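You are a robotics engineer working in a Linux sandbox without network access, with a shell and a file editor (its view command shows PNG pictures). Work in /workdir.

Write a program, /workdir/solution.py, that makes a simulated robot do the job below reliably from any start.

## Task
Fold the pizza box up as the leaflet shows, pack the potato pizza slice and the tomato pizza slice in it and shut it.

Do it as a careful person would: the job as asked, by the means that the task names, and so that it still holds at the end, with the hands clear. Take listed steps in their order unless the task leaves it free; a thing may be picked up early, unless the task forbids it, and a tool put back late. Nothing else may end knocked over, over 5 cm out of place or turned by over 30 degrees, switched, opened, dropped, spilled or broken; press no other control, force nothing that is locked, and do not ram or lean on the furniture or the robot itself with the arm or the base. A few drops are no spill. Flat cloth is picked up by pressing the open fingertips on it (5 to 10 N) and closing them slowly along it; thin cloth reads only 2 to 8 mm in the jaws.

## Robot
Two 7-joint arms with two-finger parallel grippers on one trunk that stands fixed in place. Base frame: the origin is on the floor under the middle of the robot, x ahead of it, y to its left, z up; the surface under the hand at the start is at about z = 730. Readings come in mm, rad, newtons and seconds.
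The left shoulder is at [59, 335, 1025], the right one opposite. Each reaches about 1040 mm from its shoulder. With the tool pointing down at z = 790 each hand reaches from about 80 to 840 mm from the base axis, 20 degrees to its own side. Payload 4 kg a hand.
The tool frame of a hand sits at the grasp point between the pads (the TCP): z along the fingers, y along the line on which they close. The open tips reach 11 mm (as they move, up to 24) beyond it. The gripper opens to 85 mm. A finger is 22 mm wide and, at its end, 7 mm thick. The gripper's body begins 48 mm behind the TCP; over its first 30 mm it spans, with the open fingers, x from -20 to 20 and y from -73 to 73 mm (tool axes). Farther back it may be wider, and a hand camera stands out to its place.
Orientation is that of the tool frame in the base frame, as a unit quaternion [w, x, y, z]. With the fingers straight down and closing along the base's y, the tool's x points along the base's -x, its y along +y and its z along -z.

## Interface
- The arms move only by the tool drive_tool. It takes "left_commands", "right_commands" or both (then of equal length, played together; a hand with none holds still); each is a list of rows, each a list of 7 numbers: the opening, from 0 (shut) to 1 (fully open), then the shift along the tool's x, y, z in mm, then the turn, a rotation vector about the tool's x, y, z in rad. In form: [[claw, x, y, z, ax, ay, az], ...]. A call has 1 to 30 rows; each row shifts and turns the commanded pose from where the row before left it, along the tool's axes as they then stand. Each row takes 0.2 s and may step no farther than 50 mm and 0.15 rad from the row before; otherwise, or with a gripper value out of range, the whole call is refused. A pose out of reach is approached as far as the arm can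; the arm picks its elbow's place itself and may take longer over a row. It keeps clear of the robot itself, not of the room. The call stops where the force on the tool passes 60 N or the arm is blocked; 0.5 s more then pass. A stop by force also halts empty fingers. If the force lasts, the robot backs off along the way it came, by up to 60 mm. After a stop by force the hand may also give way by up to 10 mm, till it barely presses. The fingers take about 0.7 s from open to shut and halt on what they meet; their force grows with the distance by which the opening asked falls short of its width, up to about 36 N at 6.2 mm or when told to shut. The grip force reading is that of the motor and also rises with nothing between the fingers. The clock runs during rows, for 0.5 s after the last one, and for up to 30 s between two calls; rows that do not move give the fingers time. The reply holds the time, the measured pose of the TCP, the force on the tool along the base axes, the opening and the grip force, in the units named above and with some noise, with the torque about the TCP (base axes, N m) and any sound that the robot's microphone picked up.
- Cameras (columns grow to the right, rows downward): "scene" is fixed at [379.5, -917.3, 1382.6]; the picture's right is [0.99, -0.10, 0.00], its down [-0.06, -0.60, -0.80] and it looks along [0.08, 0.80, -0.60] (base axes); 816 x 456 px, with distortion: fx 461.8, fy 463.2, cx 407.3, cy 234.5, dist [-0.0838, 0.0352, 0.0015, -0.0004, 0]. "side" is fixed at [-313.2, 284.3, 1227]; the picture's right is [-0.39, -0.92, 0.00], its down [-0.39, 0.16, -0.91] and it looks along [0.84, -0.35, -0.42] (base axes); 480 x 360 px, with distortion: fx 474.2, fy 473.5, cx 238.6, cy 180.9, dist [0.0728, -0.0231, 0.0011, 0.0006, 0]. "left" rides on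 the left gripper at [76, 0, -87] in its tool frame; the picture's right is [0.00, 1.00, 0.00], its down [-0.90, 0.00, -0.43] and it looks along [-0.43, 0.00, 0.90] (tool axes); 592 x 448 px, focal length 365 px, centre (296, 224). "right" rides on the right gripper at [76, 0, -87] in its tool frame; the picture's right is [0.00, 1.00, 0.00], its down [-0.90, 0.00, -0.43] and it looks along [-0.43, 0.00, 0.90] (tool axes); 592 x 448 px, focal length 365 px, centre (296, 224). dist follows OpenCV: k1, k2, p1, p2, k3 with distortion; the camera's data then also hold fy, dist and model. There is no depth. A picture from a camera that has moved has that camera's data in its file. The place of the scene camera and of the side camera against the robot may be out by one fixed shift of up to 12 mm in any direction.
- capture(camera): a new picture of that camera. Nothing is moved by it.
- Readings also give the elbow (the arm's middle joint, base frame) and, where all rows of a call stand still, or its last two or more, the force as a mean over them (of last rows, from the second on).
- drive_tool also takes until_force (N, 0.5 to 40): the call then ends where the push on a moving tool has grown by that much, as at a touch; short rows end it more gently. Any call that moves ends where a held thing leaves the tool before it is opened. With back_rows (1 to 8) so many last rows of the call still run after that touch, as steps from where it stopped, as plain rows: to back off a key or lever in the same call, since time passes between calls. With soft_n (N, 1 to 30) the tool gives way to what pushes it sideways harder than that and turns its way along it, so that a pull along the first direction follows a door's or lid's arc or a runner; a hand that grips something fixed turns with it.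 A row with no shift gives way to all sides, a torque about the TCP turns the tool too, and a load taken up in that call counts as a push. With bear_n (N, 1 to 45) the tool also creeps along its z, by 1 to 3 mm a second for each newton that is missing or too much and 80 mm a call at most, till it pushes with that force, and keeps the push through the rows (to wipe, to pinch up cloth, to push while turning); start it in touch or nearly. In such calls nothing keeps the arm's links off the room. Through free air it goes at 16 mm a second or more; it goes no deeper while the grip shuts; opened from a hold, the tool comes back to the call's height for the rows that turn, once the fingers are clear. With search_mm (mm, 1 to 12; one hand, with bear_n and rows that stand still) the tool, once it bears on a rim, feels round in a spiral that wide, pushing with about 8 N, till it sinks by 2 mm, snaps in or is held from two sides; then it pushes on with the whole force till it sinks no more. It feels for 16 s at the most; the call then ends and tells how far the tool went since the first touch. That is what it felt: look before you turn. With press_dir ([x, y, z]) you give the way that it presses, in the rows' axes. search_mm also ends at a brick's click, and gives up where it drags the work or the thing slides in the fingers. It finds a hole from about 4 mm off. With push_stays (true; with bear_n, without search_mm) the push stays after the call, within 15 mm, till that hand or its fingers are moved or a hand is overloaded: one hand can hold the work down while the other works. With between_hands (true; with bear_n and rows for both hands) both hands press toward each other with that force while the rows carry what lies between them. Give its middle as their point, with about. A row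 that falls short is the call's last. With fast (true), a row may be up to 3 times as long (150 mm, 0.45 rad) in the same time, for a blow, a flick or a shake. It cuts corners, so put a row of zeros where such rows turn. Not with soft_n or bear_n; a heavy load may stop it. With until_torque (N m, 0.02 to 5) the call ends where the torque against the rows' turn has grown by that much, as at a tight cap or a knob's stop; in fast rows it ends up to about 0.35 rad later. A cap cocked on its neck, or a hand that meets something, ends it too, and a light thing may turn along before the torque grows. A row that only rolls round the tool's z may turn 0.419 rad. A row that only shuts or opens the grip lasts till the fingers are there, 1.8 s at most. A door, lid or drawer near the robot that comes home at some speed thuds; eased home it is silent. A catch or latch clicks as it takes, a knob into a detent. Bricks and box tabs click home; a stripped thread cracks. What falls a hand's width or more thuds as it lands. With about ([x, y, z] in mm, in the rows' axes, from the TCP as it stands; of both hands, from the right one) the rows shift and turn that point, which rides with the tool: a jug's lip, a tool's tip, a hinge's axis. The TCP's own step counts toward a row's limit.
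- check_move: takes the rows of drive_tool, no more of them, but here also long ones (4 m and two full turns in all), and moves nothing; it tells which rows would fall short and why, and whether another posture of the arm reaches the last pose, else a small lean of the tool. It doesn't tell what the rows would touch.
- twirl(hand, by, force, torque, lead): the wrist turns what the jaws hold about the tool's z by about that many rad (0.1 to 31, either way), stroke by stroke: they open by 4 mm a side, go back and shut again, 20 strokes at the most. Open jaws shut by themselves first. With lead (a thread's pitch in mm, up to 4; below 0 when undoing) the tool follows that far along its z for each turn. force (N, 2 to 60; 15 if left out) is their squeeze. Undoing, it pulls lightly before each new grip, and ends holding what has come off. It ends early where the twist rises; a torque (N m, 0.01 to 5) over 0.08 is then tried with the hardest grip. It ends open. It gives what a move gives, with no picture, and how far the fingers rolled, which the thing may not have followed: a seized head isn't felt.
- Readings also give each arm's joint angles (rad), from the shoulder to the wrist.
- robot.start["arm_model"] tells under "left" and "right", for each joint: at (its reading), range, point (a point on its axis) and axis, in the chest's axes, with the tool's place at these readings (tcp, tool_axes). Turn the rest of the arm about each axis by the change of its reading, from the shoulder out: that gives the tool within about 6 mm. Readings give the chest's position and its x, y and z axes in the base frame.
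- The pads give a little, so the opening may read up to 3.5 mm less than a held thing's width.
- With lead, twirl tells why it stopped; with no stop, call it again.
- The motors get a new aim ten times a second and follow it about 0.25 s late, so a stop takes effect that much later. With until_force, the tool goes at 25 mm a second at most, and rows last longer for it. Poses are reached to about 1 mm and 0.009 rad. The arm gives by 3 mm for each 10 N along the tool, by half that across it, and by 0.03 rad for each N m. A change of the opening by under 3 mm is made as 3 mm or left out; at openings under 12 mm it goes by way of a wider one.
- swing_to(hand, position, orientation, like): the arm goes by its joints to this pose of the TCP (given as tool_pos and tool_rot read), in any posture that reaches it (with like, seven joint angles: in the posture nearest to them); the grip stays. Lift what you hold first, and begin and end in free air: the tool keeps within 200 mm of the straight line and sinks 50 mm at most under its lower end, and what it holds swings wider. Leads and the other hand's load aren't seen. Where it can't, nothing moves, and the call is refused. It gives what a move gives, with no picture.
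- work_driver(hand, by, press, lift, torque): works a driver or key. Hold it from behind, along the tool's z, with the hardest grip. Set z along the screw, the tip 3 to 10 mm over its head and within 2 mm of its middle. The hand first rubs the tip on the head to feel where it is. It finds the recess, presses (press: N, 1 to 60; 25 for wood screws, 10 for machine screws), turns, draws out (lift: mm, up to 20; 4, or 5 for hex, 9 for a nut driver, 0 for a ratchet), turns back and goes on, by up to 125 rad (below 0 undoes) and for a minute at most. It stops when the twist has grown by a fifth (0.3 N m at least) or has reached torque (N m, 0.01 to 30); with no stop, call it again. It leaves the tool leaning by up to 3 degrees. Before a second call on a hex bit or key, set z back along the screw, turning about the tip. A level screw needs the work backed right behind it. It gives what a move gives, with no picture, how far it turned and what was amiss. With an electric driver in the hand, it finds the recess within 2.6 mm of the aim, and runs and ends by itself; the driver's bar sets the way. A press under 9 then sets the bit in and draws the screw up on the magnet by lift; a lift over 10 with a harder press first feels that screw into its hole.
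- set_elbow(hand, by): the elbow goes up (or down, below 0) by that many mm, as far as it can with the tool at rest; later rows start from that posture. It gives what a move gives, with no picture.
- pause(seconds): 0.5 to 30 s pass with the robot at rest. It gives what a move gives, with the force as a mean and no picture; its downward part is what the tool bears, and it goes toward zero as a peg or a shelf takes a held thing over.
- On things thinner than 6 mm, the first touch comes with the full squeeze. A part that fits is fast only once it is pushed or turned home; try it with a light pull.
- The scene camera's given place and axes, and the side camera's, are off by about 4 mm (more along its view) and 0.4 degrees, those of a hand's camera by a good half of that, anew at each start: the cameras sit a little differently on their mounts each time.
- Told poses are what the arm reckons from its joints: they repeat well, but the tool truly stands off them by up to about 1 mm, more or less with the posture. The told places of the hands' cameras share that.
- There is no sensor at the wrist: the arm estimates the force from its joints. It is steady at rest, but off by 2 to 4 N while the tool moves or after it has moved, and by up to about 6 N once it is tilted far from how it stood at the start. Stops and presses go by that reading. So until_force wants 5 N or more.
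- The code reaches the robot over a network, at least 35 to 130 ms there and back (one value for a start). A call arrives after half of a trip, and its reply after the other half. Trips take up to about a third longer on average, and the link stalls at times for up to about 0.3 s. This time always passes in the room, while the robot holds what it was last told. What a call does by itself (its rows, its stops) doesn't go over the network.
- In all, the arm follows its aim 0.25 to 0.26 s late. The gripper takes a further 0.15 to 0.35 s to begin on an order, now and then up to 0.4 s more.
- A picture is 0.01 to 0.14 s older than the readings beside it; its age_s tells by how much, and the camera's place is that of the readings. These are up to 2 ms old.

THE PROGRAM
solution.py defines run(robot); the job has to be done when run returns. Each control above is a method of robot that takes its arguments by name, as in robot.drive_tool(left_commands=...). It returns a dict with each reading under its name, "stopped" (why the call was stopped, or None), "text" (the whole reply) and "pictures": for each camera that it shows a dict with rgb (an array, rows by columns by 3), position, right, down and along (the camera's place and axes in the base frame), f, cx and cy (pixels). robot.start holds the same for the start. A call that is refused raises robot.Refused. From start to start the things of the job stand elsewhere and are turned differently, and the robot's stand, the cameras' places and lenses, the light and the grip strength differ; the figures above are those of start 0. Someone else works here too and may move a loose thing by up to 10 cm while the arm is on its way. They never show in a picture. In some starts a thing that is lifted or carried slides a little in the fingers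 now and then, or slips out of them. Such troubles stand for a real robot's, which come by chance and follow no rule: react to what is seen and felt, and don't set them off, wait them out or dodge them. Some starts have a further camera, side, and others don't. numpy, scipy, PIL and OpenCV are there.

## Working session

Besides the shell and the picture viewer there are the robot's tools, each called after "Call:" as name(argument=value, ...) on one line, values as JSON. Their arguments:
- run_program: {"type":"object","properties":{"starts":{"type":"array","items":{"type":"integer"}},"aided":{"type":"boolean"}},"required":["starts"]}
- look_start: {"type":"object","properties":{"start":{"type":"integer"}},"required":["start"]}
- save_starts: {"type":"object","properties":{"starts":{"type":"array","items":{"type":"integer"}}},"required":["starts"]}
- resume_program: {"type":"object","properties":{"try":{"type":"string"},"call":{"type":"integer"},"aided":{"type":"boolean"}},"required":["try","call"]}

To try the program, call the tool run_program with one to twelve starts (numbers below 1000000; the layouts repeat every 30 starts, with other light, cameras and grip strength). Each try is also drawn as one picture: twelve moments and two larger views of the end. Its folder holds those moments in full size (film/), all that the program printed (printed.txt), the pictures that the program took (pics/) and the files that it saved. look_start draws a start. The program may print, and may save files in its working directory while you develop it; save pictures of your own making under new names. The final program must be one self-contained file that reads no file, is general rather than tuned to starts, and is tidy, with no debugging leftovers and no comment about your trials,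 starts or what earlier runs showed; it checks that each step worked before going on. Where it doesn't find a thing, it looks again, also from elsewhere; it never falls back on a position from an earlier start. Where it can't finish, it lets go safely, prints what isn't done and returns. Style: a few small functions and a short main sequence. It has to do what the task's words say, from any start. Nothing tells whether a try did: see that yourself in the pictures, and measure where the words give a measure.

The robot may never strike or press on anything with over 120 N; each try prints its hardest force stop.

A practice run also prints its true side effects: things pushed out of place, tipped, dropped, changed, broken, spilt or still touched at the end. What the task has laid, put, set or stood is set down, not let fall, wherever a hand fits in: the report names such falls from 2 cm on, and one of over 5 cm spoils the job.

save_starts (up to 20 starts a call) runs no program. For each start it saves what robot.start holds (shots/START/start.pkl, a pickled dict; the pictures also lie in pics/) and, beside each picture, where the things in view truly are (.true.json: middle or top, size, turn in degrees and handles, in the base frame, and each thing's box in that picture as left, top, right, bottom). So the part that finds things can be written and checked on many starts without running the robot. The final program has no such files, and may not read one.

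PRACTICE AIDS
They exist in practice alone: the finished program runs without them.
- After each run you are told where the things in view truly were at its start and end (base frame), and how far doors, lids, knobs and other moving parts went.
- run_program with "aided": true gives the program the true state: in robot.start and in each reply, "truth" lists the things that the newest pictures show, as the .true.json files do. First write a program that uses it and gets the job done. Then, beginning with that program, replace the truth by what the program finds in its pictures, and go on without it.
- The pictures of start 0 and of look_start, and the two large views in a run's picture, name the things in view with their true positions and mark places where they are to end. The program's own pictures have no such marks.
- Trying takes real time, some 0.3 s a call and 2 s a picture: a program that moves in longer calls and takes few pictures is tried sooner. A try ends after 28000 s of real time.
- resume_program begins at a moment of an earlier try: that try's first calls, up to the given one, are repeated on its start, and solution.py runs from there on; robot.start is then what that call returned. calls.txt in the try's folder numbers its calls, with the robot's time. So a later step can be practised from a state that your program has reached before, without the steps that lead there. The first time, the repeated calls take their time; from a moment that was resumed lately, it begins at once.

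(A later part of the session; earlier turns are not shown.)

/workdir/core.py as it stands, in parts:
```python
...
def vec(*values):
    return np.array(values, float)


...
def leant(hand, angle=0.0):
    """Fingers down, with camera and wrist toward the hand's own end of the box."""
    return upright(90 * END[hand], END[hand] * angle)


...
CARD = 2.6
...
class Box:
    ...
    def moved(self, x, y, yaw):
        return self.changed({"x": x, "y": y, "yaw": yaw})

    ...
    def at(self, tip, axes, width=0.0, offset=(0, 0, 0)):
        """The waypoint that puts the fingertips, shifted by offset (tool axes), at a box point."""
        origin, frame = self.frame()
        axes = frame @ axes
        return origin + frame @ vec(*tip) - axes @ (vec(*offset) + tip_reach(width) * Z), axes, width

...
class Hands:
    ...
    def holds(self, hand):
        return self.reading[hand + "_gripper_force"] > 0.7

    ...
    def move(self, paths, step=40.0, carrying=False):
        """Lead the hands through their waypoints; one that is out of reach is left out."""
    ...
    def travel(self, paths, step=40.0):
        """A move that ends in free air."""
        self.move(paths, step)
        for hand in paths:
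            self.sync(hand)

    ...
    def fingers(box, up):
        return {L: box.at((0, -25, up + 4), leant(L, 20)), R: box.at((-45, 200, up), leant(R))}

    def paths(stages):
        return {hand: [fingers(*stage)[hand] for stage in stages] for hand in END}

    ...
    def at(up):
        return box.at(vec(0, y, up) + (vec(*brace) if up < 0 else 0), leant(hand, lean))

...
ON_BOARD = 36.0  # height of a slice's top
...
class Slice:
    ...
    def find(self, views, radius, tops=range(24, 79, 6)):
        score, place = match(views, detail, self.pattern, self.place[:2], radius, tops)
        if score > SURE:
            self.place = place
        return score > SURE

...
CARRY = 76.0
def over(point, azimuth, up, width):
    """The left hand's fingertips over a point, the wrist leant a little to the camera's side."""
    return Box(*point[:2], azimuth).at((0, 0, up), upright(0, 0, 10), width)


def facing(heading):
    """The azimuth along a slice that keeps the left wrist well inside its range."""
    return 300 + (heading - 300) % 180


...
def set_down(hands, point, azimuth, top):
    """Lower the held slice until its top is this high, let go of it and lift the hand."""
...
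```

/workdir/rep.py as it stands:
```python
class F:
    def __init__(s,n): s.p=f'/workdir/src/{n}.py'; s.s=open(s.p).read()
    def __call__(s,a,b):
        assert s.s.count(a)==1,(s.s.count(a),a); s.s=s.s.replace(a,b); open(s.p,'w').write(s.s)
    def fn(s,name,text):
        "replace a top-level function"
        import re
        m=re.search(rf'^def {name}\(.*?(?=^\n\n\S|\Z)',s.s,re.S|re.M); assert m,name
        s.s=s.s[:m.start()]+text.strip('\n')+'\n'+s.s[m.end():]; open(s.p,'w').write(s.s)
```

Call:
run_program(starts=[13,20,1,2], aided=true)

```text
start 13: the program ran to its end; ended at 119 s after 74 calls; force stops 0; side effects: none; picture: runs/048_start13/film.png
truly, at the start (base frame, mm): pizza box middle [381.0, -224.0, 731.0], turned 169.0 degrees; potato pizza slice middle [368.0, 209.0, 754.0], turned 169.0 degrees; pizza box inside top [381.0, -226.0, 733.0], turned 169.0 degrees; tomato pizza slice middle [280.0, 229.0, 754.0], turned 164.0 degrees; pizza box left side middle [491.0, -245.0, 731.0], turned to 0.0 degrees (shut 90.0, open 0.0); pizza box left back ear middle [469.0, -359.0, 731.0], turned to 0.0 degrees (shut 90.0, open 0.0); pizza box back wall middle [359.0, -339.0, 731.0], turned to -0.0 degrees (shut 90.0, open 0.0); pizza box left front ear middle [512.0, -129.0, 731.0], turned to -0.0 degrees (shut 90.0, open 0.0); pizza box front wall middle [403.0, -109.0, 731.0], turned to -0.0 degrees (shut 90.0, open 0.0); pizza box leaflet middle [726.0, -170.0, 863.0], turned -96.0 degrees; pizza box wall top middle [408.0, -81.0, 731.0], turned to -0.0 degrees (shut 90.0, open 0.0); pizza box left lid wing middle [438.0, -470.0, 731.0], turned to 0.0 degrees (shut 90.0, open 0.0); small serving board middle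 [324.0, 219.0, 736.0], turned 167.0 degrees; pizza box right side middle [271.0, -203.0, 731.0], turned to 0.0 degrees (shut 90.0, open 0.0); pizza box lid middle [339.0, -448.0, 731.0], turned to 0.0 degrees (shut 90.0, open 0.0); pizza box inner wall middle [413.0, -54.0, 731.0], turned to 0.0 degrees (shut 90.0, open 0.0)
truly, at the end (base frame, mm): pizza box middle [384.0, -229.0, 731.0], turned 173.0 degrees; potato pizza slice middle [350.0, -226.0, 745.0], turned 173.0 degrees; pizza box inside top [384.0, -231.0, 733.0], turned 173.0 degrees; tomato pizza slice middle [419.0, -236.0, 745.0], turned 173.0 degrees; pizza box left side middle [495.0, -243.0, 732.0], turned to 0.1 degrees (shut 90.0, open 0.0); pizza box back wall middle [369.0, -345.0, 731.0], turned to 0.0 degrees (shut 90.0, open 0.0); pizza box front wall middle [399.0, -113.0, 732.0], turned to 0.0 degrees (shut 90.0, open 0.0); pizza box left back ear middle [480.0, -358.0, 732.0], turned to 0.3 degrees (shut 90.0, open 0.0); pizza box left front ear middle [510.0, -127.0, 732.0], turned to 0.0 degrees (shut 90.0, open 0.0); pizza box right side middle [274.0, -215.0, 732.0], turned to 0.1 degrees (shut 90.0, open 0.0); pizza box wall top middle [403.0, -85.0, 732.0], turned to -0.0 degrees (shut 90.0, open 0.0); pizza box inner wall middle [406.0, -57.0, 732.0], turned to -0.0 degrees (shut 90.0, open 0.0); pizza box right back ear middle [259.0, -330.0, 732.0], turned to 0.0 degrees (shut 90.0, open 0.0); pizza box right front ear middle [289.0, -98.0, 732.0], turned to 0.1 degrees (shut 90.0, open 0.0); pizza box lid middle [355.0, -455.0, 732.0], turned to -0.0 degrees (shut 90.0, open 0.0); pizza box left lid wing middle [456.0, -472.0, 732.0], turned to 0.3 degrees (shut 90.0, open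 0.0)
truly, parts that move: pizza box left side turns from 90 (shut) to 0 (open) degrees: 0 at the start, 0 to 0.1 on the way, 0.1 at the end; pizza box left back ear turns from 90 (shut) to 0 (open) degrees: 0 at the start, 0 to 0.3 on the way, 0.3 at the end; pizza box back wall turns from 90 (shut) to 0 (open) degrees: -0 at the start, -0 to -0 on the way, 0 at the end; pizza box left front ear turns from 90 (shut) to 0 (open) degrees: -0 at the start, -0 to -0 on the way, 0 at the end; pizza box front wall turns from 90 (shut) to 0 (open) degrees: -0 at the start, -0 to -0 on the way, 0 at the end; pizza box wall top turns from 90 (shut) to 0 (open) degrees: -0 at the start, -0 to -0 on the way, -0 at the end; pizza box left lid wing turns from 90 (shut) to 0 (open) degrees: 0 at the start, 0 to 0.3 on the way, 0.3 at the end; pizza box right side turns from 90 (shut) to 0 (open) degrees: 0 at the start, 0 to 0.1 on the way, 0.1 at the end

start 20: the program ran to its end; ended at 156 s after 88 calls; force stops 0; side effects: none; picture: runs/048_start20/film.png
truly, at the start (base frame, mm): pizza box middle [463.0, -88.0, 731.0], turned -167.0 degrees; potato pizza slice middle [658.0, 297.0, 754.0], turned -146.0 degrees; pizza box inside top [463.0, -90.0, 733.0], turned -167.0 degrees; tomato pizza slice middle [582.0, 248.0, 754.0], turned -151.0 degrees; small serving board middle [620.0, 272.0, 736.0], turned -148.0 degrees; pizza box right side middle [354.0, -113.0, 731.0], turned to 0.0 degrees (shut 90.0, open 0.0); pizza box back wall middle [489.0, -202.0, 731.0], turned to -0.0 degrees (shut 90.0, open 0.0); pizza box right back ear middle [380.0, -226.0, 731.0], turned to 0.0 degrees (shut 90.0, open 0.0); pizza box left side middle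 [572.0, -64.0, 731.0], turned to 0.0 degrees (shut 90.0, open 0.0); pizza box front wall middle [437.0, 26.0, 731.0], turned to -0.0 degrees (shut 90.0, open 0.0); pizza box inner wall middle [425.0, 80.0, 731.0], turned to 0.0 degrees (shut 90.0, open 0.0); pizza box left front ear middle [546.0, 51.0, 731.0], turned to -0.0 degrees (shut 90.0, open 0.0); pizza box left back ear middle [598.0, -177.0, 731.0], turned to 0.0 degrees (shut 90.0, open 0.0); pizza box right front ear middle [328.0, 2.0, 731.0], turned to -0.0 degrees (shut 90.0, open 0.0); pizza box wall top middle [431.0, 53.0, 731.0], turned to -0.0 degrees (shut 90.0, open 0.0); pizza box lid middle [514.0, -311.0, 731.0], turned to 0.0 degrees (shut 90.0, open 0.0)
truly, at the end (base frame, mm): pizza box middle [452.0, -189.0, 731.0], turned 176.0 degrees; potato pizza slice middle [415.0, -187.0, 745.0], turned -7.0 degrees; pizza box inside top [452.0, -191.0, 733.0], turned 176.0 degrees; tomato pizza slice middle [486.0, -193.0, 745.0], turned -3.0 degrees; pizza box left side middle [563.0, -196.0, 732.0], turned to 0.2 degrees (shut 90.0, open 0.0); pizza box front wall middle [459.0, -73.0, 732.0], turned to 0.0 degrees (shut 90.0, open 0.0); pizza box back wall middle [445.0, -306.0, 731.0], turned to 0.0 degrees (shut 90.0, open 0.0); pizza box left back ear middle [556.0, -312.0, 732.0], turned to 0.2 degrees (shut 90.0, open 0.0); pizza box left front ear middle [571.0, -79.0, 732.0], turned to 0.0 degrees (shut 90.0, open 0.0); pizza box right side middle [341.0, -182.0, 732.0], turned to 0.2 degrees (shut 90.0, open 0.0); pizza box wall top middle [461.0, -44.0, 732.0], turned to -0.0 degrees (shut 90.0, open 0.0); pizza box inner wall middle [463.0, -16.0, 732.0], turned to -0.0 degrees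 (shut 90.0, open 0.0); pizza box right back ear middle [333.0, -298.0, 732.0], turned to 0.1 degrees (shut 90.0, open 0.0); pizza box right front ear middle [348.0, -65.0, 732.0], turned to 0.0 degrees (shut 90.0, open 0.0); pizza box lid middle [438.0, -417.0, 731.0], turned to -0.0 degrees (shut 90.0, open 0.0); pizza box left lid wing middle [539.0, -427.0, 732.0], turned to 0.4 degrees (shut 90.0, open 0.0)
truly, parts that move: pizza box right side turns from 90 (shut) to 0 (open) degrees: 0 at the start, 0 to 0.2 on the way, 0.2 at the end; pizza box back wall turns from 90 (shut) to 0 (open) degrees: -0 at the start, -0 to -0 on the way, 0 at the end; pizza box right back ear turns from 90 (shut) to 0 (open) degrees: 0 at the start, 0 to 0.1 on the way, 0.1 at the end; pizza box left side turns from 90 (shut) to 0 (open) degrees: 0 at the start, 0 to 0.2 on the way, 0.2 at the end; pizza box front wall turns from 90 (shut) to 0 (open) degrees: -0 at the start, -0 to -0 on the way, 0 at the end; pizza box inner wall turns from 90 (shut) to 0 (open) degrees: 0 at the start, 0 to 0 on the way, -0 at the end; pizza box left front ear turns from 90 (shut) to 0 (open) degrees: -0 at the start, -0 to -0 on the way, 0 at the end; pizza box left back ear turns from 90 (shut) to 0 (open) degrees: 0 at the start, 0 to 0.2 on the way, 0.2 at the end

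start 1: the program ran to its end; ended at 116 s after 72 calls; force stops 0; side effects: none; picture: runs/048_start1/film.png
truly, at the start (base frame, mm): pizza box middle [366.0, -233.0, 731.0], turned 175.0 degrees; potato pizza slice middle [443.0, 205.0, 754.0], turned -77.0 degrees; pizza box inside top [366.0, -235.0, 733.0], turned 175.0 degrees; tomato pizza slice middle [461.0, 117.0, 754.0], turned -82.0 degrees; pizza box left back ear middle [468.0, -358.0, 731.0], turned to 0.0 degrees (shut 90.0, open 0.0); pizza box left side middle [478.0, -243.0, 731.0], turned to 0.0 degrees (shut 90.0, open 0.0); small serving board middle [452.0, 161.0, 736.0], turned -79.0 degrees; pizza box back wall middle [357.0, -350.0, 731.0], turned to -0.0 degrees (shut 90.0, open 0.0); pizza box left lid wing middle [449.0, -473.0, 731.0], turned to 0.0 degrees (shut 90.0, open 0.0); pizza box leaflet middle [732.0, -266.0, 863.0], turned -82.0 degrees; pizza box lid middle [348.0, -461.0, 731.0], turned to 0.0 degrees (shut 90.0, open 0.0); pizza box inner wall middle [381.0, -61.0, 731.0], turned to 0.0 degrees (shut 90.0, open 0.0); pizza box left front ear middle [487.0, -125.0, 731.0], turned to -0.0 degrees (shut 90.0, open 0.0); pizza box wall top middle [378.0, -89.0, 731.0], turned to -0.0 degrees (shut 90.0, open 0.0); pizza box right back ear middle [246.0, -340.0, 731.0], turned to 0.0 degrees (shut 90.0, open 0.0); pizza box front wall middle [376.0, -117.0, 731.0], turned to -0.0 degrees (shut 90.0, open 0.0)
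truly, at the end (base frame, mm): pizza box middle [382.0, -225.0, 731.0], turned 178.0 degrees; potato pizza slice middle [348.0, -228.0, 745.0], turned -1.0 degrees; pizza box inside top [382.0, -227.0, 733.0], turned 178.0 degrees; tomato pizza slice middle [416.0, -225.0, 745.0], turned -1.0 degrees; pizza box left side middle [493.0, -228.0, 732.0], turned to 0.1 degrees (shut 90.0, open 0.0); pizza box front wall middle [385.0, -108.0, 732.0], turned to 0.0 degrees (shut 90.0, open 0.0); pizza box back wall middle [378.0, -342.0, 731.0], turned to 0.0 degrees (shut 90.0, open 0.0); pizza box left front ear middle [496.0, -111.0, 732.0], turned to 0.0 degrees (shut 90.0, open 0.0); pizza box left back ear middle [490.0, -344.0, 732.0], turned to 0.0 degrees (shut 90.0, open 0.0); pizza box right side middle [270.0, -222.0, 732.0], turned to 0.1 degrees (shut 90.0, open 0.0); pizza box wall top middle [386.0, -80.0, 732.0], turned to -0.0 degrees (shut 90.0, open 0.0); pizza box inner wall middle [386.0, -52.0, 732.0], turned to -0.0 degrees (shut 90.0, open 0.0); pizza box right front ear middle [273.0, -105.0, 732.0], turned to 0.0 degrees (shut 90.0, open 0.0); pizza box right back ear middle [267.0, -338.0, 732.0], turned to 0.0 degrees (shut 90.0, open 0.0); pizza box lid middle [375.0, -453.0, 731.0], turned to -0.0 degrees (shut 90.0, open 0.0); pizza box left lid wing middle [477.0, -459.0, 732.0], turned to 0.3 degrees (shut 90.0, open 0.0)
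truly, parts that move: pizza box left back ear turns from 90 (shut) to 0 (open) degrees: 0 at the start, 0 to 0 on the way, 0 at the end; pizza box left side turns from 90 (shut) to 0 (open) degrees: 0 at the start, 0 to 0.1 on the way, 0.1 at the end; pizza box back wall turns from 90 (shut) to 0 (open) degrees: -0 at the start, -0 to -0 on the way, 0 at the end; pizza box left lid wing turns from 90 (shut) to 0 (open) degrees: 0 at the start, 0 to 0.3 on the way, 0.3 at the end; pizza box lid turns from 90 (shut) to 0 (open) degrees: 0 at the start, 0 to 0.1 on the way, -0 at the end; pizza box inner wall turns from 90 (shut) to 0 (open) degrees: 0 at the start, 0 to 0 on the way, -0 at the end; pizza box left front ear turns from 90 (shut) to 0 (open) degrees: -0 at the start, -0 to -0 on the way, 0 at the end; pizza box wall top turns from 90 (shut) to 0 (open) degrees: -0 at the start, -0 to -0 on the way, -0 at the end

start 2: the program ran to its end; ended at 164 s after 100 calls; force stops 0; side effects: none; picture: runs/048_start2/film.png
truly, at the start (base frame, mm): pizza box middle [411.0, -180.0, 731.0], turned -156.0 degrees; potato pizza slice middle [416.0, 159.0, 754.0], turned 61.0 degrees; pizza box inside top [412.0, -181.0, 733.0], turned -156.0 degrees; tomato pizza slice middle [462.0, 236.0, 754.0], turned 56.0 degrees; pizza box left side middle [513.0, -134.0, 731.0], turned to 0.0 degrees (shut 90.0, open 0.0); pizza box left back ear middle [561.0, -240.0, 731.0], turned to 0.0 degrees (shut 90.0, open 0.0); pizza box back wall middle [459.0, -286.0, 731.0], turned to -0.0 degrees (shut 90.0, open 0.0); pizza box leaflet middle [758.0, -177.0, 863.0], turned -75.0 degrees; pizza box left front ear middle [464.0, -27.0, 731.0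], turned to -0.0 degrees (shut 90.0, open 0.0); pizza box left lid wing middle [599.0, -349.0, 731.0], turned to 0.0 degrees (shut 90.0, open 0.0); pizza box front wall middle [363.0, -73.0, 731.0], turned to -0.0 degrees (shut 90.0, open 0.0); small serving board middle [439.0, 198.0, 736.0], turned 59.0 degrees; pizza box lid middle [505.0, -388.0, 731.0], turned to 0.0 degrees (shut 90.0, open 0.0); pizza box right side middle [309.0, -226.0, 731.0], turned to 0.0 degrees (shut 90.0, open 0.0); pizza box right back ear middle [357.0, -332.0, 731.0], turned to 0.0 degrees (shut 90.0, open 0.0); pizza box wall top middle [351.0, -48.0, 731.0], turned to -0.0 degrees (shut 90.0, open 0.0)
truly, at the end (base frame, mm): pizza box middle [410.0, -194.0, 731.0], turned -173.0 degrees; potato pizza slice middle [375.0, -201.0, 745.0], turned -174.0 degrees; pizza box inside top [410.0, -196.0, 733.0], turned -173.0 degrees; tomato pizza slice middle [446.0, -195.0, 745.0], turned -174.0 degrees; pizza box left side middle [521.0, -181.0, 732.0], turned to 0.2 degrees (shut 90.0, open 0.0); pizza box front wall middle [397.0, -78.0, 732.0], turned to 0.0 degrees (shut 90.0, open 0.0); pizza box back wall middle [423.0, -310.0, 731.0], turned to 0.0 degrees (shut 90.0, open 0.0); pizza box left back ear middle [534.0, -297.0, 732.0], turned to 0.2 degrees (shut 90.0, open 0.0); pizza box left front ear middle [507.0, -65.0, 732.0], turned to 0.0 degrees (shut 90.0, open 0.0); pizza box right side middle [299.0, -207.0, 732.0], turned to 0.2 degrees (shut 90.0, open 0.0); pizza box wall top middle [393.0, -50.0, 732.0], turned to -0.0 degrees (shut 90.0, open 0.0); pizza box inner wall middle [390.0, -22.0, 732.0], turned to -0.0 degrees (shut 90.0, open 0.0); pizza box right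 back ear middle [313.0, -322.0, 732.0], turned to 0.2 degrees (shut 90.0, open 0.0); pizza box right front ear middle [286.0, -90.0, 732.0], turned to 0.0 degrees (shut 90.0, open 0.0); pizza box lid middle [436.0, -421.0, 732.0], turned to -0.0 degrees (shut 90.0, open 0.0); pizza box left lid wing middle [537.0, -412.0, 732.0], turned to 0.5 degrees (shut 90.0, open 0.0)
truly, parts that move: pizza box left side turns from 90 (shut) to 0 (open) degrees: 0 at the start, 0 to 0.2 on the way, 0.2 at the end; pizza box left back ear turns from 90 (shut) to 0 (open) degrees: 0 at the start, 0 to 0.2 on the way, 0.2 at the end; pizza box back wall turns from 90 (shut) to 0 (open) degrees: -0 at the start, -0 to -0 on the way, 0 at the end; pizza box left front ear turns from 90 (shut) to 0 (open) degrees: -0 at the start, -0 to -0 on the way, 0 at the end; pizza box left lid wing turns from 90 (shut) to 0 (open) degrees: 0 at the start, 0 to 0.5 on the way, 0.5 at the end; pizza box front wall turns from 90 (shut) to 0 (open) degrees: -0 at the start, -0 to -0 on the way, 0 at the end; pizza box lid turns from 90 (shut) to 0 (open) degrees: 0 at the start, 0 to 0 on the way, -0 at the end; pizza box right side turns from 90 (shut) to 0 (open) degrees: 0 at the start, 0 to 0.2 on the way, 0.2 at the end
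```

```bash
cd /workdir; ./lg 048_start13 170; for s in 20 1 2; do echo; ./lg 048_start$s 170 | grep -E '==|!|J7|END| g[1-9]'; done
```

```text
[2] sweeps:5 L(430,161,309) | 
[3] sweeps:5 R(471,-270,307) | 
[7] sweeps:14 L(470,170,326) R(470,-350,326) | 
[10] sweeps:14 L(469,170,326) R(470,-350,326) | 
[14] sweeps:14 L(470,170,327) R(470,-350,326) | 
[17] sweeps:14 L(470,169,326) R(470,-350,326) | 
== survey call 16 pic 8 real 33 at 381,-224,169 sup 418 err 0,0,-0 ::
== slices 1.50 pot at 368,210,36,261 err -1,-0,0,2 0.57 tom at 282,228,36,75 err 0,2,0,1
[29] slide:9 L(1,-26,10) R(-44,200,8) | 0,0,-0
[30] slide:10 L(-0,-25,6) e(-0,-0,7) F(2,-2,11) R(-45,201,3) e(0,1,8) F(4,-0,20) | 0,0,-0
[32] slide:12 L(-2,-20,7) e(-5,-1,8) F(-3,-3,8) R(-61,201,3) e(4,1,8) F(9,-0,20) | -3,3,3
[32] slide:13 L(1,-18,7) e(-6,-1,8) F(-4,-2,8) R(-64,201,3) e(4,1,8) F(9,1,21) | -4,4,3
[34] slide:15 L(3,-19,95) R(-65,201,91) | -4,4,4
[36] go_to_vie:10 L(10,-103,200) R(-20,205,369) | -4,4,4
== inspect call 24 pic 10 real 69 at 385,-228,173 sup 203 err 1,1,-0 ::
[42] calibrate:4 L(0,-141,190) R(-1,170,190) | 1,1,-0
[45] calibrate:4 L(0,-140,190) R(0,170,190) | 1,1,-0
[49] calibrate:4 L(-0,-140,190) R(-0,170,190) | 1,1,-0
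== calibrate call 33 pic 16 real 88 at 384,-228,173 sup 453 err 0,1,0 ::
[51] go_to_vie:10 L(0,-110,200) R(-0,200,370) | 0,1,0
== inspect call 36 pic 18 real 92 at 384,-228,173 sup 216 err 0,1,0 ::
[53] from_near:1 L(72,-432,190) w68.4 | 0,1,0
== find pic 19 call 38 0.66 pot at 368,212,36,261 err -3,-1,0,2
[59] pick:3 L(72,-435,62) w68.4 | 0,1,0
== find pic 20 call 40 0.60 pot at 366,208,30,261 err 1,-2,-6,2
[63] pick:8 L(73,-430,15) w68.4 | 0,1,0
[65] pick:9 L(72,-429,15) w45.5 g2.4 | 0,1,0
[67] pick:11 L(72,-429,76) w45.5 g2.3 | 0,1,0
[71] carry:5 L(36,3,74) w45.5 g2.7 | 0,1,0
== watch same
[73] set_down:6 L(35,2,32) w45.5 g2.8 | 0,1,0
[74] set_down:6 L(35,3,17) w45.5 g3.0 | 0,1,0
[75] set_down:6 L(35,3,13) w45.5 g3.0 | 0,1,0
[78] set_down:8 L(35,3,131) w57.6 g0.0 | 0,1,0
[79] go_to_vie:10 L(1,-111,200) R(-0,200,370) | 0,1,0
== inspect call 52 pic 23 real 141 at 385,-228,173 sup 216 err 0,1,0 ::
[81] from_near:1 L(35,4,190) w68.0 | 0,1,0
== find pic 24 call 54 0.64 pot at 349,-224,24,264 err -2,-1,-3,1
[88] from_near:1 L(160,-440,188) e(1,-0,-3) F(-0,0,-1) w68.0 | 0,1,0
== find pic 25 call 56 0.40 tom at 284,232,42,75 err -3,0,6,1
[94] pick:3 L(158,-445,68) w68.0 | 0,1,0
== find pic 26 call 58 0.64 tom at 284,230,36,75 err -1,1,0,1
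[98] pick:8 L(156,-441,21) w68.0 | 0,1,0
   ! stopped in row 6 (left hand): the held thing left the tool
   ! stopped in row 1 (left hand): the held thing left the tool
[103] pick:9 L(157,-442,21) w46.1 g1.3 | 0,1,0
[104] pick:11 L(157,-442,76) w46.1 g1.7 | 0,1,0
[109] carry:5 L(-35,4,77) w46.1 g1.0 | 0,1,0
== watch same
[111] set_down:6 L(-35,4,32) w46.1 g1.3 | 0,1,0
[112] set_down:6 L(-34,4,17) w46.1 g1.6 | 0,1,0
[113] set_down:6 L(-35,3,12) w46.1 g1.6 | 0,1,0
[116] set_down:8 L(-35,3,131) w57.2 g0.0 | 0,1,0
[117] go_to_vie:10 L(1,-110,200) R(-0,200,370) | 0,1,0
== inspect call 72 pic 29 real 211 at 385,-228,173 sup 213 err 0,1,0 ::
[119] from_near:1 L(-35,3,190) w68.0 | 0,1,0
== find pic 30 call 74 0.65 tom at 421,-235,30,84 err -1,2,3,1
END s-=0 s+=0 e--=0 e+-=0 e-+=0 e++=0 front=0 top=-0 inner=-0 back=0 lid=-0 w-=0 w+=0 flap=0

== survey call 16 pic 8 real 49 at 463,-88,193 sup 575 err -0,0,0 ::
== slices 1.07 pot at 656,296,36,129 err -0,-2,0,5 0.53 tom at 582,250,36,120 err -2,1,0,1
== inspect call 24 pic 10 real 88 at 453,-181,180 sup 174 err -1,-1,-0 ::
== inspect call 32 pic 12 real 107 at 450,-189,177 sup 168 err -2,-0,-0 ::
== inspect call 40 pic 14 real 126 at 450,-190,177 sup 166 err -2,-1,-1 ::
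== calibrate call 49 pic 20 real 147 at 452,-189,176 sup 468 err -0,0,-0 ::
== inspect call 52 pic 22 real 150 at 452,-189,176 sup 219 err -0,0,-0 ::
== find pic 23 call 54 0.57 pot at 656,296,36,129 err -0,-2,0,5
== find pic 24 call 56 0.55 pot at 658,296,36,129 err 1,-1,0,5
[104] pick:9 L(-175,-497,20) w45.2 g5.0 | -0,0,-0
[105] pick:11 L(-175,-497,75) w45.2 g4.5 | -0,0,-0
[110] carry:5 L(34,3,77) w45.2 g5.2 | -0,0,-0
== watch same
[112] set_down:6 L(35,3,31) w45.2 g4.5 | -0,0,-0
[113] set_down:6 L(36,3,16) w45.2 g4.4 | -0,0,-0
[114] set_down:6 L(36,3,12) w45.2 g4.9 | -0,0,-0
== inspect call 68 pic 27 real 205 at 452,-189,176 sup 217 err -0,0,-0 ::
== find pic 28 call 70 0.64 pot at 416,-187,30,270 err -0,-1,3,7
== find pic 29 call 72 0.82 tom at 582,252,30,120 err -3,2,-6,1
== find pic 30 call 74 0.72 tom at 582,248,36,120 err 0,0,0,1
[140] pick:9 L(-102,-444,22) w44.5 g3.9 | -0,0,-0
[142] pick:11 L(-102,-445,77) w44.5 g3.9 | -0,0,-0
[146] carry:5 L(-35,3,74) w44.5 g4.0 | -0,0,-0
== watch same
[148] set_down:6 L(-34,3,32) w44.5 g3.7 | -0,0,-0
[149] set_down:6 L(-34,4,17) w44.5 g4.1 | -0,0,-0
[150] set_down:6 L(-34,3,13) w44.5 g4.8 | -0,0,-0
== inspect call 86 pic 33 real 262 at 452,-188,176 sup 218 err -0,1,-0 ::
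== find pic 34 call 88 0.69 tom at 484,-196,24,267 err -3,1,-3,0
END s-=0 s+=0 e--=0 e+-=0 e-+=0 e++=0 front=0 top=-0 inner=-0 back=0 lid=-0 w-=0 w+=1 flap=0

== survey call 16 pic 8 real 34 at 365,-230,175 sup 182 err -1,2,-0 ::
== slices 1.51 pot at 440,206,36,12 err -3,2,0,-1 0.52 tom at 458,114,36,9 err -3,-3,0,1
== inspect call 24 pic 10 real 72 at 379,-223,179 sup 134 err -3,1,-1 ::
== calibrate call 33 pic 16 real 93 at 382,-225,179 sup 316 err -0,0,-1 ::
== inspect call 36 pic 18 real 97 at 381,-225,179 sup 214 err -1,0,-1 ::
== find pic 19 call 38 0.74 pot at 444,204,36,12 err 1,-1,0,-1
== find pic 20 call 40 0.54 pot at 444,204,36,12 err 1,-1,0,-1
[64] pick:9 L(-53,-430,21) w45.3 g3.5 | -1,0,-1
[65] pick:11 L(-53,-430,76) w45.3 g3.1 | -1,0,-1
[69] carry:5 L(35,3,77) w45.3 g3.3 | -1,0,-1
== watch same
[71] set_down:6 L(34,2,31) w45.3 g3.4 | -1,0,-1
[72] set_down:6 L(34,3,17) w45.3 g3.4 | -1,0,-1
[73] set_down:6 L(34,4,12) w45.3 g3.0 | -1,0,-1
== inspect call 52 pic 23 real 150 at 382,-225,179 sup 215 err -0,0,-1 ::
== find pic 24 call 54 0.60 pot at 346,-229,24,87 err -1,2,-3,-2
== find pic 25 call 56 0.64 tom at 462,116,36,9 err 1,-1,0,1
== find pic 26 call 58 0.61 tom at 458,116,30,9 err -3,-1,-6,1
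[99] pick:9 L(-68,-342,15) w45.3 g3.0 | -0,0,-1
[101] pick:11 L(-68,-343,76) w45.3 g3.2 | -0,0,-1
[105] carry:5 L(-34,2,75) w45.3 g2.9 | -0,0,-1
== watch same
[107] set_down:6 L(-35,3,31) w45.3 g3.2 | -0,0,-1
[108] set_down:6 L(-34,3,17) w45.3 g3.1 | -0,0,-1
[109] set_down:6 L(-35,4,12) w45.3 g3.2 | -0,0,-1
== inspect call 70 pic 29 real 216 at 381,-225,179 sup 214 err -1,0,-1 ::
== find pic 30 call 72 0.66 tom at 414,-225,24,90 err 0,2,-3,1
END s-=0 s+=0 e--=0 e+-=0 e-+=0 e++=0 front=0 top=-0 inner=-0 back=0 lid=-0 w-=0 w+=0 flap=0

== survey call 16 pic 8 real 33 at 411,-178,204 sup 420 err 1,2,0 ::
== slices 1.46 pot at 420,158,36,150 err -4,-1,0,-1 0.55 tom at 464,236,36,327 err -2,-1,0,1
== inspect call 24 pic 10 real 73 at 410,-190,195 sup 157 err 1,3,-0 ::
== inspect call 32 pic 12 real 94 at 410,-192,190 sup 156 err -0,2,-0 ::
== inspect call 40 pic 14 real 114 at 409,-192,187 sup 156 err -0,2,-0 ::
== calibrate call 49 pic 20 real 135 at 410,-193,186 sup 428 err 0,1,1 ::
== inspect call 52 pic 22 real 139 at 410,-193,186 sup 212 err 0,1,1 ::
== find pic 23 call 54 0.78 pot at 418,158,36,150 err -2,-0,0,-1
== find pic 24 call 56 0.68 pot at 420,158,36,150 err -4,-1,0,-1
[90] pick:9 L(-50,-348,21) w46.7 g2.1 | 0,1,1
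   ! stopped in row 5 (left hand): the held thing left the tool
== inspect call 63 pic 26 real 177 at 410,-193,186 sup 214 err 0,1,1 ::
== find pic 27 call 65 0.81 pot at 420,160,36,147 err -3,-1,0,-2
== find pic 28 call 67 0.66 pot at 418,162,30,147 err -0,-1,-6,-2
[112] pick:9 L(-48,-351,15) w46.4 g1.4 | 0,1,1
[114] pick:11 L(-48,-352,76) w46.4 g1.4 | 0,1,1
[118] carry:5 L(35,3,76) w46.4 g1.6 | 0,1,1
== watch same
[120] set_down:6 L(35,3,31) w46.4 g1.9 | 0,1,1
[121] set_down:6 L(36,3,16) w46.4 g1.5 | 0,1,1
[122] set_down:6 L(36,3,11) w46.4 g1.6 | 0,1,1
== inspect call 79 pic 31 real 228 at 410,-193,186 sup 212 err 0,1,1 ::
== find pic 32 call 81 0.59 pot at 374,-200,24,276 err -1,-1,-3,0
== find pic 33 call 83 0.75 tom at 464,240,36,327 err 1,-1,0,1
== find pic 34 call 85 0.72 tom at 466,240,36,327 err -1,-2,0,1
   ! stopped in row 6 (left hand): the held thing left the tool
[149] pick:9 L(-105,-424,22) w46.7 g1.9 | 0,1,1
[151] pick:11 L(-105,-424,76) w46.4 g1.6 | 0,1,1
[155] carry:5 L(-34,3,78) w46.4 g1.8 | 0,1,1
== watch same
[157] set_down:6 L(-35,3,31) w46.4 g1.7 | 0,1,1
[158] set_down:6 L(-35,4,17) w46.4 g2.1 | 0,1,1
[159] set_down:6 L(-35,4,14) e(-0,1,2) F(-1,-2,5) w46.7 g2.5 | 0,1,1
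== inspect call 98 pic 37 real 287 at 410,-193,187 sup 212 err -0,1,0 ::
== find pic 38 call 100 0.66 tom at 445,-196,24,96 err 1,-1,-3,0
END s-=0 s+=0 e--=0 e+-=0 e-+=0 e++=0 front=0 top=-0 inner=-0 back=0 lid=-0 w-=0 w+=0 flap=0
```

```bash
cd /workdir && ./lg 048_start2/ 170 2>/dev/null | head -0; cut -c1-170 runs/048_start2/log.txt | sed -n '7,32p;38,52p'; sed -n 55,62p runs/048_start2/calls.txt | cut -c1-250
```

```text
== survey call 16 pic 8 real 33 at 411,-178,204 sup 420 err 1,2,0 ::
== slices 1.46 pot at 420,158,36,150 err -4,-1,0,-1 0.55 tom at 464,236,36,327 err -2,-1,0,1
[29] slide:9 L(-1,-25,10) R(-45,199,7) | 1,2,0
[30] slide:10 L(-0,-26,7) e(-0,-1,8) F(-1,-6,14) R(-45,200,3) e(0,-0,8) F(4,-4,14) | 1,2,0
[33] slide:12 L(-2,-11,7) e(2,0,8) F(1,-3,14) R(38,215,3) e(-8,2,8) F(-7,-2,13) | 7,14,-9
[34] slide:13 L(-2,-11,7) e(4,1,8) F(3,-2,14) R(45,213,3) e(-7,3,8) F(-7,0,13) | 7,14,-9
[36] slide:15 L(-4,-12,95) R(46,213,90) | 7,14,-9
[38] go_to_vie:10 L(-39,-89,200) R(85,193,370) | 7,14,-9
== inspect call 24 pic 10 real 73 at 410,-190,195 sup 157 err 1,3,-0 ::
[41] slide:9 L(1,-26,10) R(-43,201,7) | 1,3,-0
[42] slide:10 L(0,-25,7) e(0,0,8) F(1,-4,13) R(-44,201,3) e(1,1,8) F(6,-1,16) | -0,3,-0
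[44] slide:12 L(-4,-22,7) e(2,2,8) F(5,-3,12) R(2,207,3) e(-7,2,8) F(-8,-1,12) | 1,4,-4
[45] slide:13 L(-7,-23,7) e(2,3,8) F(5,0,10) R(9,205,3) e(-8,2,8) F(-9,-1,12) | 1,4,-5
[47] slide:15 L(-7,-25,94) R(10,205,90) | 1,4,-5
[49] go_to_vie:10 L(-30,-106,200) R(53,193,370) | 1,4,-5
== inspect call 32 pic 12 real 94 at 410,-192,190 sup 156 err -0,2,-0 ::
[52] slide:9 L(0,-24,11) R(-46,201,6) | -0,2,-0
[53] slide:10 L(-0,-25,7) e(0,0,8) F(2,-4,12) R(-45,200,3) e(0,0,8) F(3,-1,15) | -0,2,-0
[55] slide:12 L(-3,-24,7) e(2,2,8) F(4,-0,12) R(-16,203,3) e(-7,-0,8) F(-7,-1,12) | 0,3,-2
[56] slide:13 L(-4,-24,7) e(3,4,8) F(5,2,11) R(-9,203,3) e(-7,-0,8) F(-7,-2,13) | 0,3,-3
[58] slide:15 L(-5,-27,94) R(-8,203,90) | -0,2,-3
[60] go_to_vie:10 L(-22,-110,200) R(35,196,371) | -0,2,-3
== inspect call 40 pic 14 real 114 at 409,-192,187 sup 156 err -0,2,-0 ::
[66] calibrate:4 L(0,-140,190) R(0,169,190) | -0,2,-0
[69] calibrate:4 L(0,-140,190) R(-0,170,190) | -0,2,-0
[72] calibrate:4 L(1,-140,190) R(-0,170,189) | -0,2,-0
[84] pick:3 L(-48,-347,61) w68.0 | 0,1,1
== find pic 24 call 56 0.68 pot at 420,158,36,150 err -4,-1,0,-1
[88] pick:8 L(-49,-348,21) w68.0 | 0,1,1
[90] pick:9 L(-50,-348,21) w46.7 g2.1 | 0,1,1
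   ! stopped in row 5 (left hand): the held thing left the tool
[93] pick:11 L(-49,-348,76) w45.6 g0.1 | 0,1,1
[96] go_to_vie:10 L(0,-109,200) R(0,200,370) | 0,1,1
== inspect call 63 pic 26 real 177 at 410,-193,186 sup 214 err 0,1,1 ::
[101] from_near:1 L(-50,-348,190) w68.0 | 0,1,1
== find pic 27 call 65 0.81 pot at 420,160,36,147 err -3,-1,0,-2
[107] pick:3 L(-50,-350,63) w68.0 | 0,1,1
== find pic 28 call 67 0.66 pot at 418,162,30,147 err -0,-1,-6,-2
[110] pick:8 L(-48,-351,14) w68.0 | 0,1,1
[112] pick:9 L(-48,-351,15) w46.4 g1.4 | 0,1,1
[114] pick:11 L(-48,-352,76) w46.4 g1.4 | 0,1,1
55 84.1 s drive_tool
56 84.1 s capture
57 87.7 s drive_tool
58 89.7 s drive_tool
59 91.8 s drive_tool
60 92.6 s drive_tool
61 96.4 s drive_tool
62 96.5 s capture
```

```bash
cd /workdir && python3 - <<'E'
from rep import F
f=F('e_slices')
f("""ON_BOARD = 36.0  # height of a slice's top
""","""ON_TABLE, ON_BOARD = 22.0, 34.0  # heights of a slice's topping
""")
f("tops=range(24, 79, 6)","tops=np.arange(ON_TABLE, 80, 6)")
f("""ROOMY, GENTLE = 68, 45.5  # openings that clear a slice and that hold it without a dent
BITE = 15.0""","""ROOMY = 68.0  # an opening that clears a slice
GENTLE = 2.2  # N: once the grip is past this, it holds a slice and leaves no dent
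BITE = 13.0""")
f("piece.find(views, 600, (24, 36))","piece.find(views, 600, (ON_TABLE, ON_BOARD))")
f("""    hands.move({L: [at(top - BITE, width) for width in (62, 56, 51) + (GENTLE,) * 3]})
    if hands.holds(L):
        hands.travel({L: [at(top, GENTLE), at(max(CARRY, top + 10), GENTLE)]}, 15)
    return hands.holds(L)
""","""    hands.move({L: [at(top - BITE, width) for width in (62, 56, 52)]})
    for width in (48.5, 45.3, 42.1):
        if hands.grip(L) < GENTLE or width > 48:
            hands.move({L: [at(top - BITE, width)] * 3})
    hands.travel({L: [at(up, hands.aim[L][2]) for up in (top, max(CARRY, top + 10))]}, 15)
    return holding(hands)
""")
f("""def locate(""","""def holding(hands):
    return hands.grip(L) > 0.7


def locate(""")
f("""        if hands.holds(L):
            with suppress(Blocked):
                hands.move({L: [at(up, GENTLE)]}, 8, carrying=True)""","""        if holding(hands):
            with suppress(Blocked):
                hands.move({L: [at(up, hands.aim[L][2])]}, 8, carrying=True)""")
f("""    home = piece.place
""","""    home, width = piece.place, hands.aim[L][2]
""")
f("over(slot, azimuth, CARRY, GENTLE)","over(slot, azimuth, CARRY, width)")
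f("facing(home[3]), CARRY, GENTLE)","facing(home[3]), CARRY, width)")
f("""            piece.place = vec(*slot, CARD + 24, azimuth)
            set_down(hands, slot, azimuth, CARD + 24)""","""            piece.place = vec(*slot, CARD + ON_TABLE, azimuth)
            set_down(hands, slot, azimuth, CARD + ON_TABLE)""")
f("(78, 88, 34)","(78, 88, 32)")
f=F('c_motion')
f('''    def holds(self, hand):
        return self.reading[hand + "_gripper_force"] > 0.7
''','''    def grip(self, hand):
        return self.reading[hand + "_gripper_force"]
''')
f=F('c2_look')
f('''    def fingers(box, up):
        return {L: box.at((0, -25, up + 4), leant(L, 20)), R: box.at((-45, 200, up), leant(R))}
''','''    def fingers(box, up):
        return {L: box.at((0, -35, max(up + 4, 0.5)), leant(L, 20)), R: box.at((-45, 215, up), leant(R))}
''')
f("hands.move(paths([(box, -5)]), 4)","hands.move(paths([(box, -11)]), 4)")
f("(box.moved(*on), -5)","(box.moved(*on), -11)")
E
./build
```

```text
1203 core.py
```

Call:
run_program(starts=[2,11], aided=true)

```text
start 2: the program ran to its end; ended at 378 s after 181 calls; force stops 2, the hardest at 67 N; side effects: none; picture: runs/049_start2/film.png
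truly, at the start (base frame, mm): pizza box middle [411.0, -180.0, 731.0], turned -156.0 degrees; potato pizza slice middle [416.0, 159.0, 754.0], turned 61.0 degrees; pizza box inside top [412.0, -181.0, 733.0], turned -156.0 degrees; tomato pizza slice middle [462.0, 236.0, 754.0], turned 56.0 degrees; pizza box left side middle [513.0, -134.0, 731.0], turned to 0.0 degrees (shut 90.0, open 0.0); pizza box left back ear middle [561.0, -240.0, 731.0], turned to 0.0 degrees (shut 90.0, open 0.0); pizza box back wall middle [459.0, -286.0, 731.0], turned to -0.0 degrees (shut 90.0, open 0.0); pizza box leaflet middle [758.0, -177.0, 863.0], turned -75.0 degrees; pizza box left front ear middle [464.0, -27.0, 731.0], turned to -0.0 degrees (shut 90.0, open 0.0); pizza box left lid wing middle [599.0, -349.0, 731.0], turned to 0.0 degrees (shut 90.0, open 0.0); pizza box front wall middle [363.0, -73.0, 731.0], turned to -0.0 degrees (shut 90.0, open 0.0); small serving board middle [439.0, 198.0, 736.0], turned 59.0 degrees; pizza box lid middle [505.0, -388.0, 731.0], turned to 0.0 degrees (shut 90.0, open 0.0); pizza box right side middle [309.0, -226.0, 731.0], turned to 0.0 degrees (shut 90.0, open 0.0); pizza box right back ear middle [357.0, -332.0, 731.0], turned to 0.0 degrees (shut 90.0, open 0.0); pizza box wall top middle [351.0, -48.0, 731.0], turned to -0.0 degrees (shut 90.0, open 0.0)
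truly, at the end (base frame, mm): pizza box middle [404.0, -215.0, 732.0], turned -176.0 degrees; potato pizza slice middle [416.0, 159.0, 754.0], turned 61.0 degrees; pizza box inside top [404.0, -217.0, 733.0], turned -176.0 degrees; tomato pizza slice middle [462.0, 236.0, 754.0], turned 56.0 degrees; pizza box wall top middle [398.0, -127.0, 782.0], turned to 79.5 degrees (shut 90.0, open 0.0); pizza box inner wall middle [398.0, -131.0, 758.0], turned to 99.6 degrees (shut 90.0, open 0.0); pizza box front wall middle [398.0, -124.0, 757.0], turned to 89.5 degrees (shut 90.0, open 0.0); pizza box right front ear middle [340.0, -131.0, 757.0], turned to 89.6 degrees (shut 90.0, open 0.0); pizza box left front ear middle [456.0, -123.0, 757.0], turned to 89.6 degrees (shut 90.0, open 0.0); pizza box right side middle [317.0, -221.0, 757.0], turned to 88.8 degrees (shut 90.0, open 0.0); pizza box left side middle [491.0, -210.0, 757.0], turned to 88.8 degrees (shut 90.0, open 0.0); pizza box lid middle [419.0, -443.0, 731.0], turned to 0.0 degrees (shut 90.0, open 0.0); pizza box left lid wing middle [520.0, -440.0, 732.0], turned to 1.2 degrees (shut 90.0, open 0.0); pizza box left back ear middle [469.0, -305.0, 757.0], turned to 77.9 degrees (shut 90.0, open 0.0); pizza box back wall middle [411.0, -332.0, 732.0], turned to -0.0 degrees (shut 90.0, open 0.0); pizza box right back ear middle [350.0, -314.0, 757.0], turned to 76.4 degrees (shut 90.0, open 0.0)
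truly, parts that move: pizza box left side turns from 90 (shut) to 0 (open) degrees: 0 at the start, 0 to 142.3 on the way, 88.8 at the end; pizza box left back ear turns from 90 (shut) to 0 (open) degrees: 0 at the start, -15.5 to 163.6 on the way, 77.9 at the end; pizza box back wall turns from 90 (shut) to 0 (open) degrees: -0 at the start, -1.3 to 0.1 on the way, -0 at the end; pizza box left front ear turns from 90 (shut) to 0 (open) degrees: -0 at the start, -15.5 to 160.2 on the way, 89.6 at the end; pizza box left lid wing turns from 90 (shut) to 0 (open) degrees: 0 at the start, 0 to 1.2 on the way, 1.2 at the end; pizza box front wall turns from 90 (shut) to 0 (open) degrees: -0 at the start, -0.2 to 94.6 on the way, 89.5 at the end; pizza box lid turns from 90 (shut) to 0 (open) degrees: 0 at the start, -0.3 to 0.1 on the way, 0 at the end; pizza box right side turns from 90 (shut) to 0 (open) degrees: 0 at the start, 0 to 142 on the way, 88.8 at the end
Not done: stopped in row 3 (right hand): the force on the tool passed its limit at 60 N (the readings are from after the stop); the commanded pose is now the measured one

start 11: the program ran to its end; ended at 55 s after 21 calls; force stops 1, the hardest at 60 N; side effects: none; picture: runs/049_start11/film.png
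truly, at the start (base frame, mm): pizza box middle [505.0, 9.0, 731.0], turned 139.0 degrees; potato pizza slice middle [655.0, 275.0, 754.0], turned 163.0 degrees; pizza box inside top [504.0, 8.0, 733.0], turned 139.0 degrees; tomato pizza slice middle [570.0, 303.0, 754.0], turned 158.0 degrees; pizza box right back ear middle [345.0, -5.0, 731.0], turned to 0.0 degrees (shut 90.0, open 0.0); pizza box back wall middle [428.0, -79.0, 731.0], turned to -0.0 degrees (shut 90.0, open 0.0); pizza box right lid wing middle [276.0, -99.0, 731.0], turned to 0.0 degrees (shut 90.0, open 0.0); pizza box lid middle [355.0, -163.0, 731.0], turned to 0.0 degrees (shut 90.0, open 0.0); pizza box right side middle [421.0, 83.0, 731.0], turned to 0.0 degrees (shut 90.0, open 0.0); pizza box left back ear middle [513.0, -152.0, 731.0], turned to 0.0 degrees (shut 90.0, open 0.0); pizza box left lid wing middle [430.0, -232.0, 731.0], turned to 0.0 degrees (shut 90.0, open 0.0); small serving board middle [613.0, 289.0, 736.0], turned 161.0 degrees; pizza box left side middle [589.0, -64.0, 731.0], turned to -0.0 degrees (shut 90.0, open 0.0); pizza box lid flap middle [285.0, -244.0, 731.0], turned to 0.0 degrees (shut 90.0, open 0.0); pizza box right front ear middle [498.0, 171.0, 731.0], turned to -0.0 degrees (shut 90.0, open 0.0); pizza box front wall middle [582.0, 97.0, 731.0], turned to -0.0 degrees (shut 90.0, open 0.0)
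truly, at the end (base frame, mm): pizza box middle [505.0, 7.0, 732.0], turned 140.0 degrees; potato pizza slice middle [655.0, 275.0, 754.0], turned 163.0 degrees; pizza box inside top [504.0, 5.0, 733.0], turned 140.0 degrees; tomato pizza slice middle [570.0, 303.0, 754.0], turned 158.0 degrees; pizza box lid middle [359.0, -169.0, 731.0], turned to 0.0 degrees (shut 90.0, open 0.0); pizza box left lid wing middle [435.0, -236.0, 732.0], turned to 0.3 degrees (shut 90.0, open 0.0); pizza box front wall middle [580.0, 97.0, 732.0], turned to 0.0 degrees (shut 90.0, open 0.0); pizza box wall top middle [598.0, 118.0, 732.0], turned to -0.0 degrees (shut 90.0, open 0.0); pizza box back wall middle [430.0, -83.0, 732.0], turned to -0.0 degrees (shut 90.0, open 0.0); pizza box left back ear middle [517.0, -154.0, 732.0], turned to 0.0 degrees (shut 90.0, open 0.0); pizza box left side middle [591.0, -65.0, 732.0], turned to 0.1 degrees (shut 90.0, open 0.0); pizza box right side middle [419.0, 78.0, 732.0], turned to 0.1 degrees (shut 90.0, open 0.0); pizza box inner wall middle [615.0, 140.0, 732.0], turned to -0.0 degrees (shut 90.0, open 0.0); pizza box left front ear middle [666.0, 26.0, 732.0], turned to 0.0 degrees (shut 90.0, open 0.0); pizza box lid flap middle [291.0, -251.0, 732.0], turned to 0.2 degrees (shut 90.0, open 0.0); pizza box right front ear middle [494.0, 168.0, 732.0], turned to 0.0 degrees (shut 90.0, open 0.0)
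truly, parts that move: pizza box right back ear turns from 90 (shut) to 0 (open) degrees: 0 at the start, 0 to 0.1 on the way, 0.1 at the end; pizza box back wall turns from 90 (shut) to 0 (open) degrees: -0 at the start, -0.1 to -0 on the way, -0 at the end; pizza box right lid wing turns from 90 (shut) to 0 (open) degrees: 0 at the start, 0 to 0.2 on the way, 0.2 at the end; pizza box lid turns from 90 (shut) to 0 (open) degrees: 0 at the start, 0 to 0.1 on the way, 0 at the end; pizza box right side turns from 90 (shut) to 0 (open) degrees: 0 at the start, 0 to 0.1 on the way, 0.1 at the end; pizza box left back ear turns from 90 (shut) to 0 (open) degrees: 0 at the start, 0 to 0 on the way, 0 at the end; pizza box left lid wing turns from 90 (shut) to 0 (open) degrees: 0 at the start, 0 to 0.3 on the way, 0.3 at the end; pizza box left side turns from 90 (shut) to 0 (open) degrees: -0 at the start, -0 to 0.1 on the way, 0.1 at the end
Not done: stopped in row 4 (right hand): the force on the tool passed its limit at 60 N (the readings are from after the stop); the commanded pose is now the measured one
```

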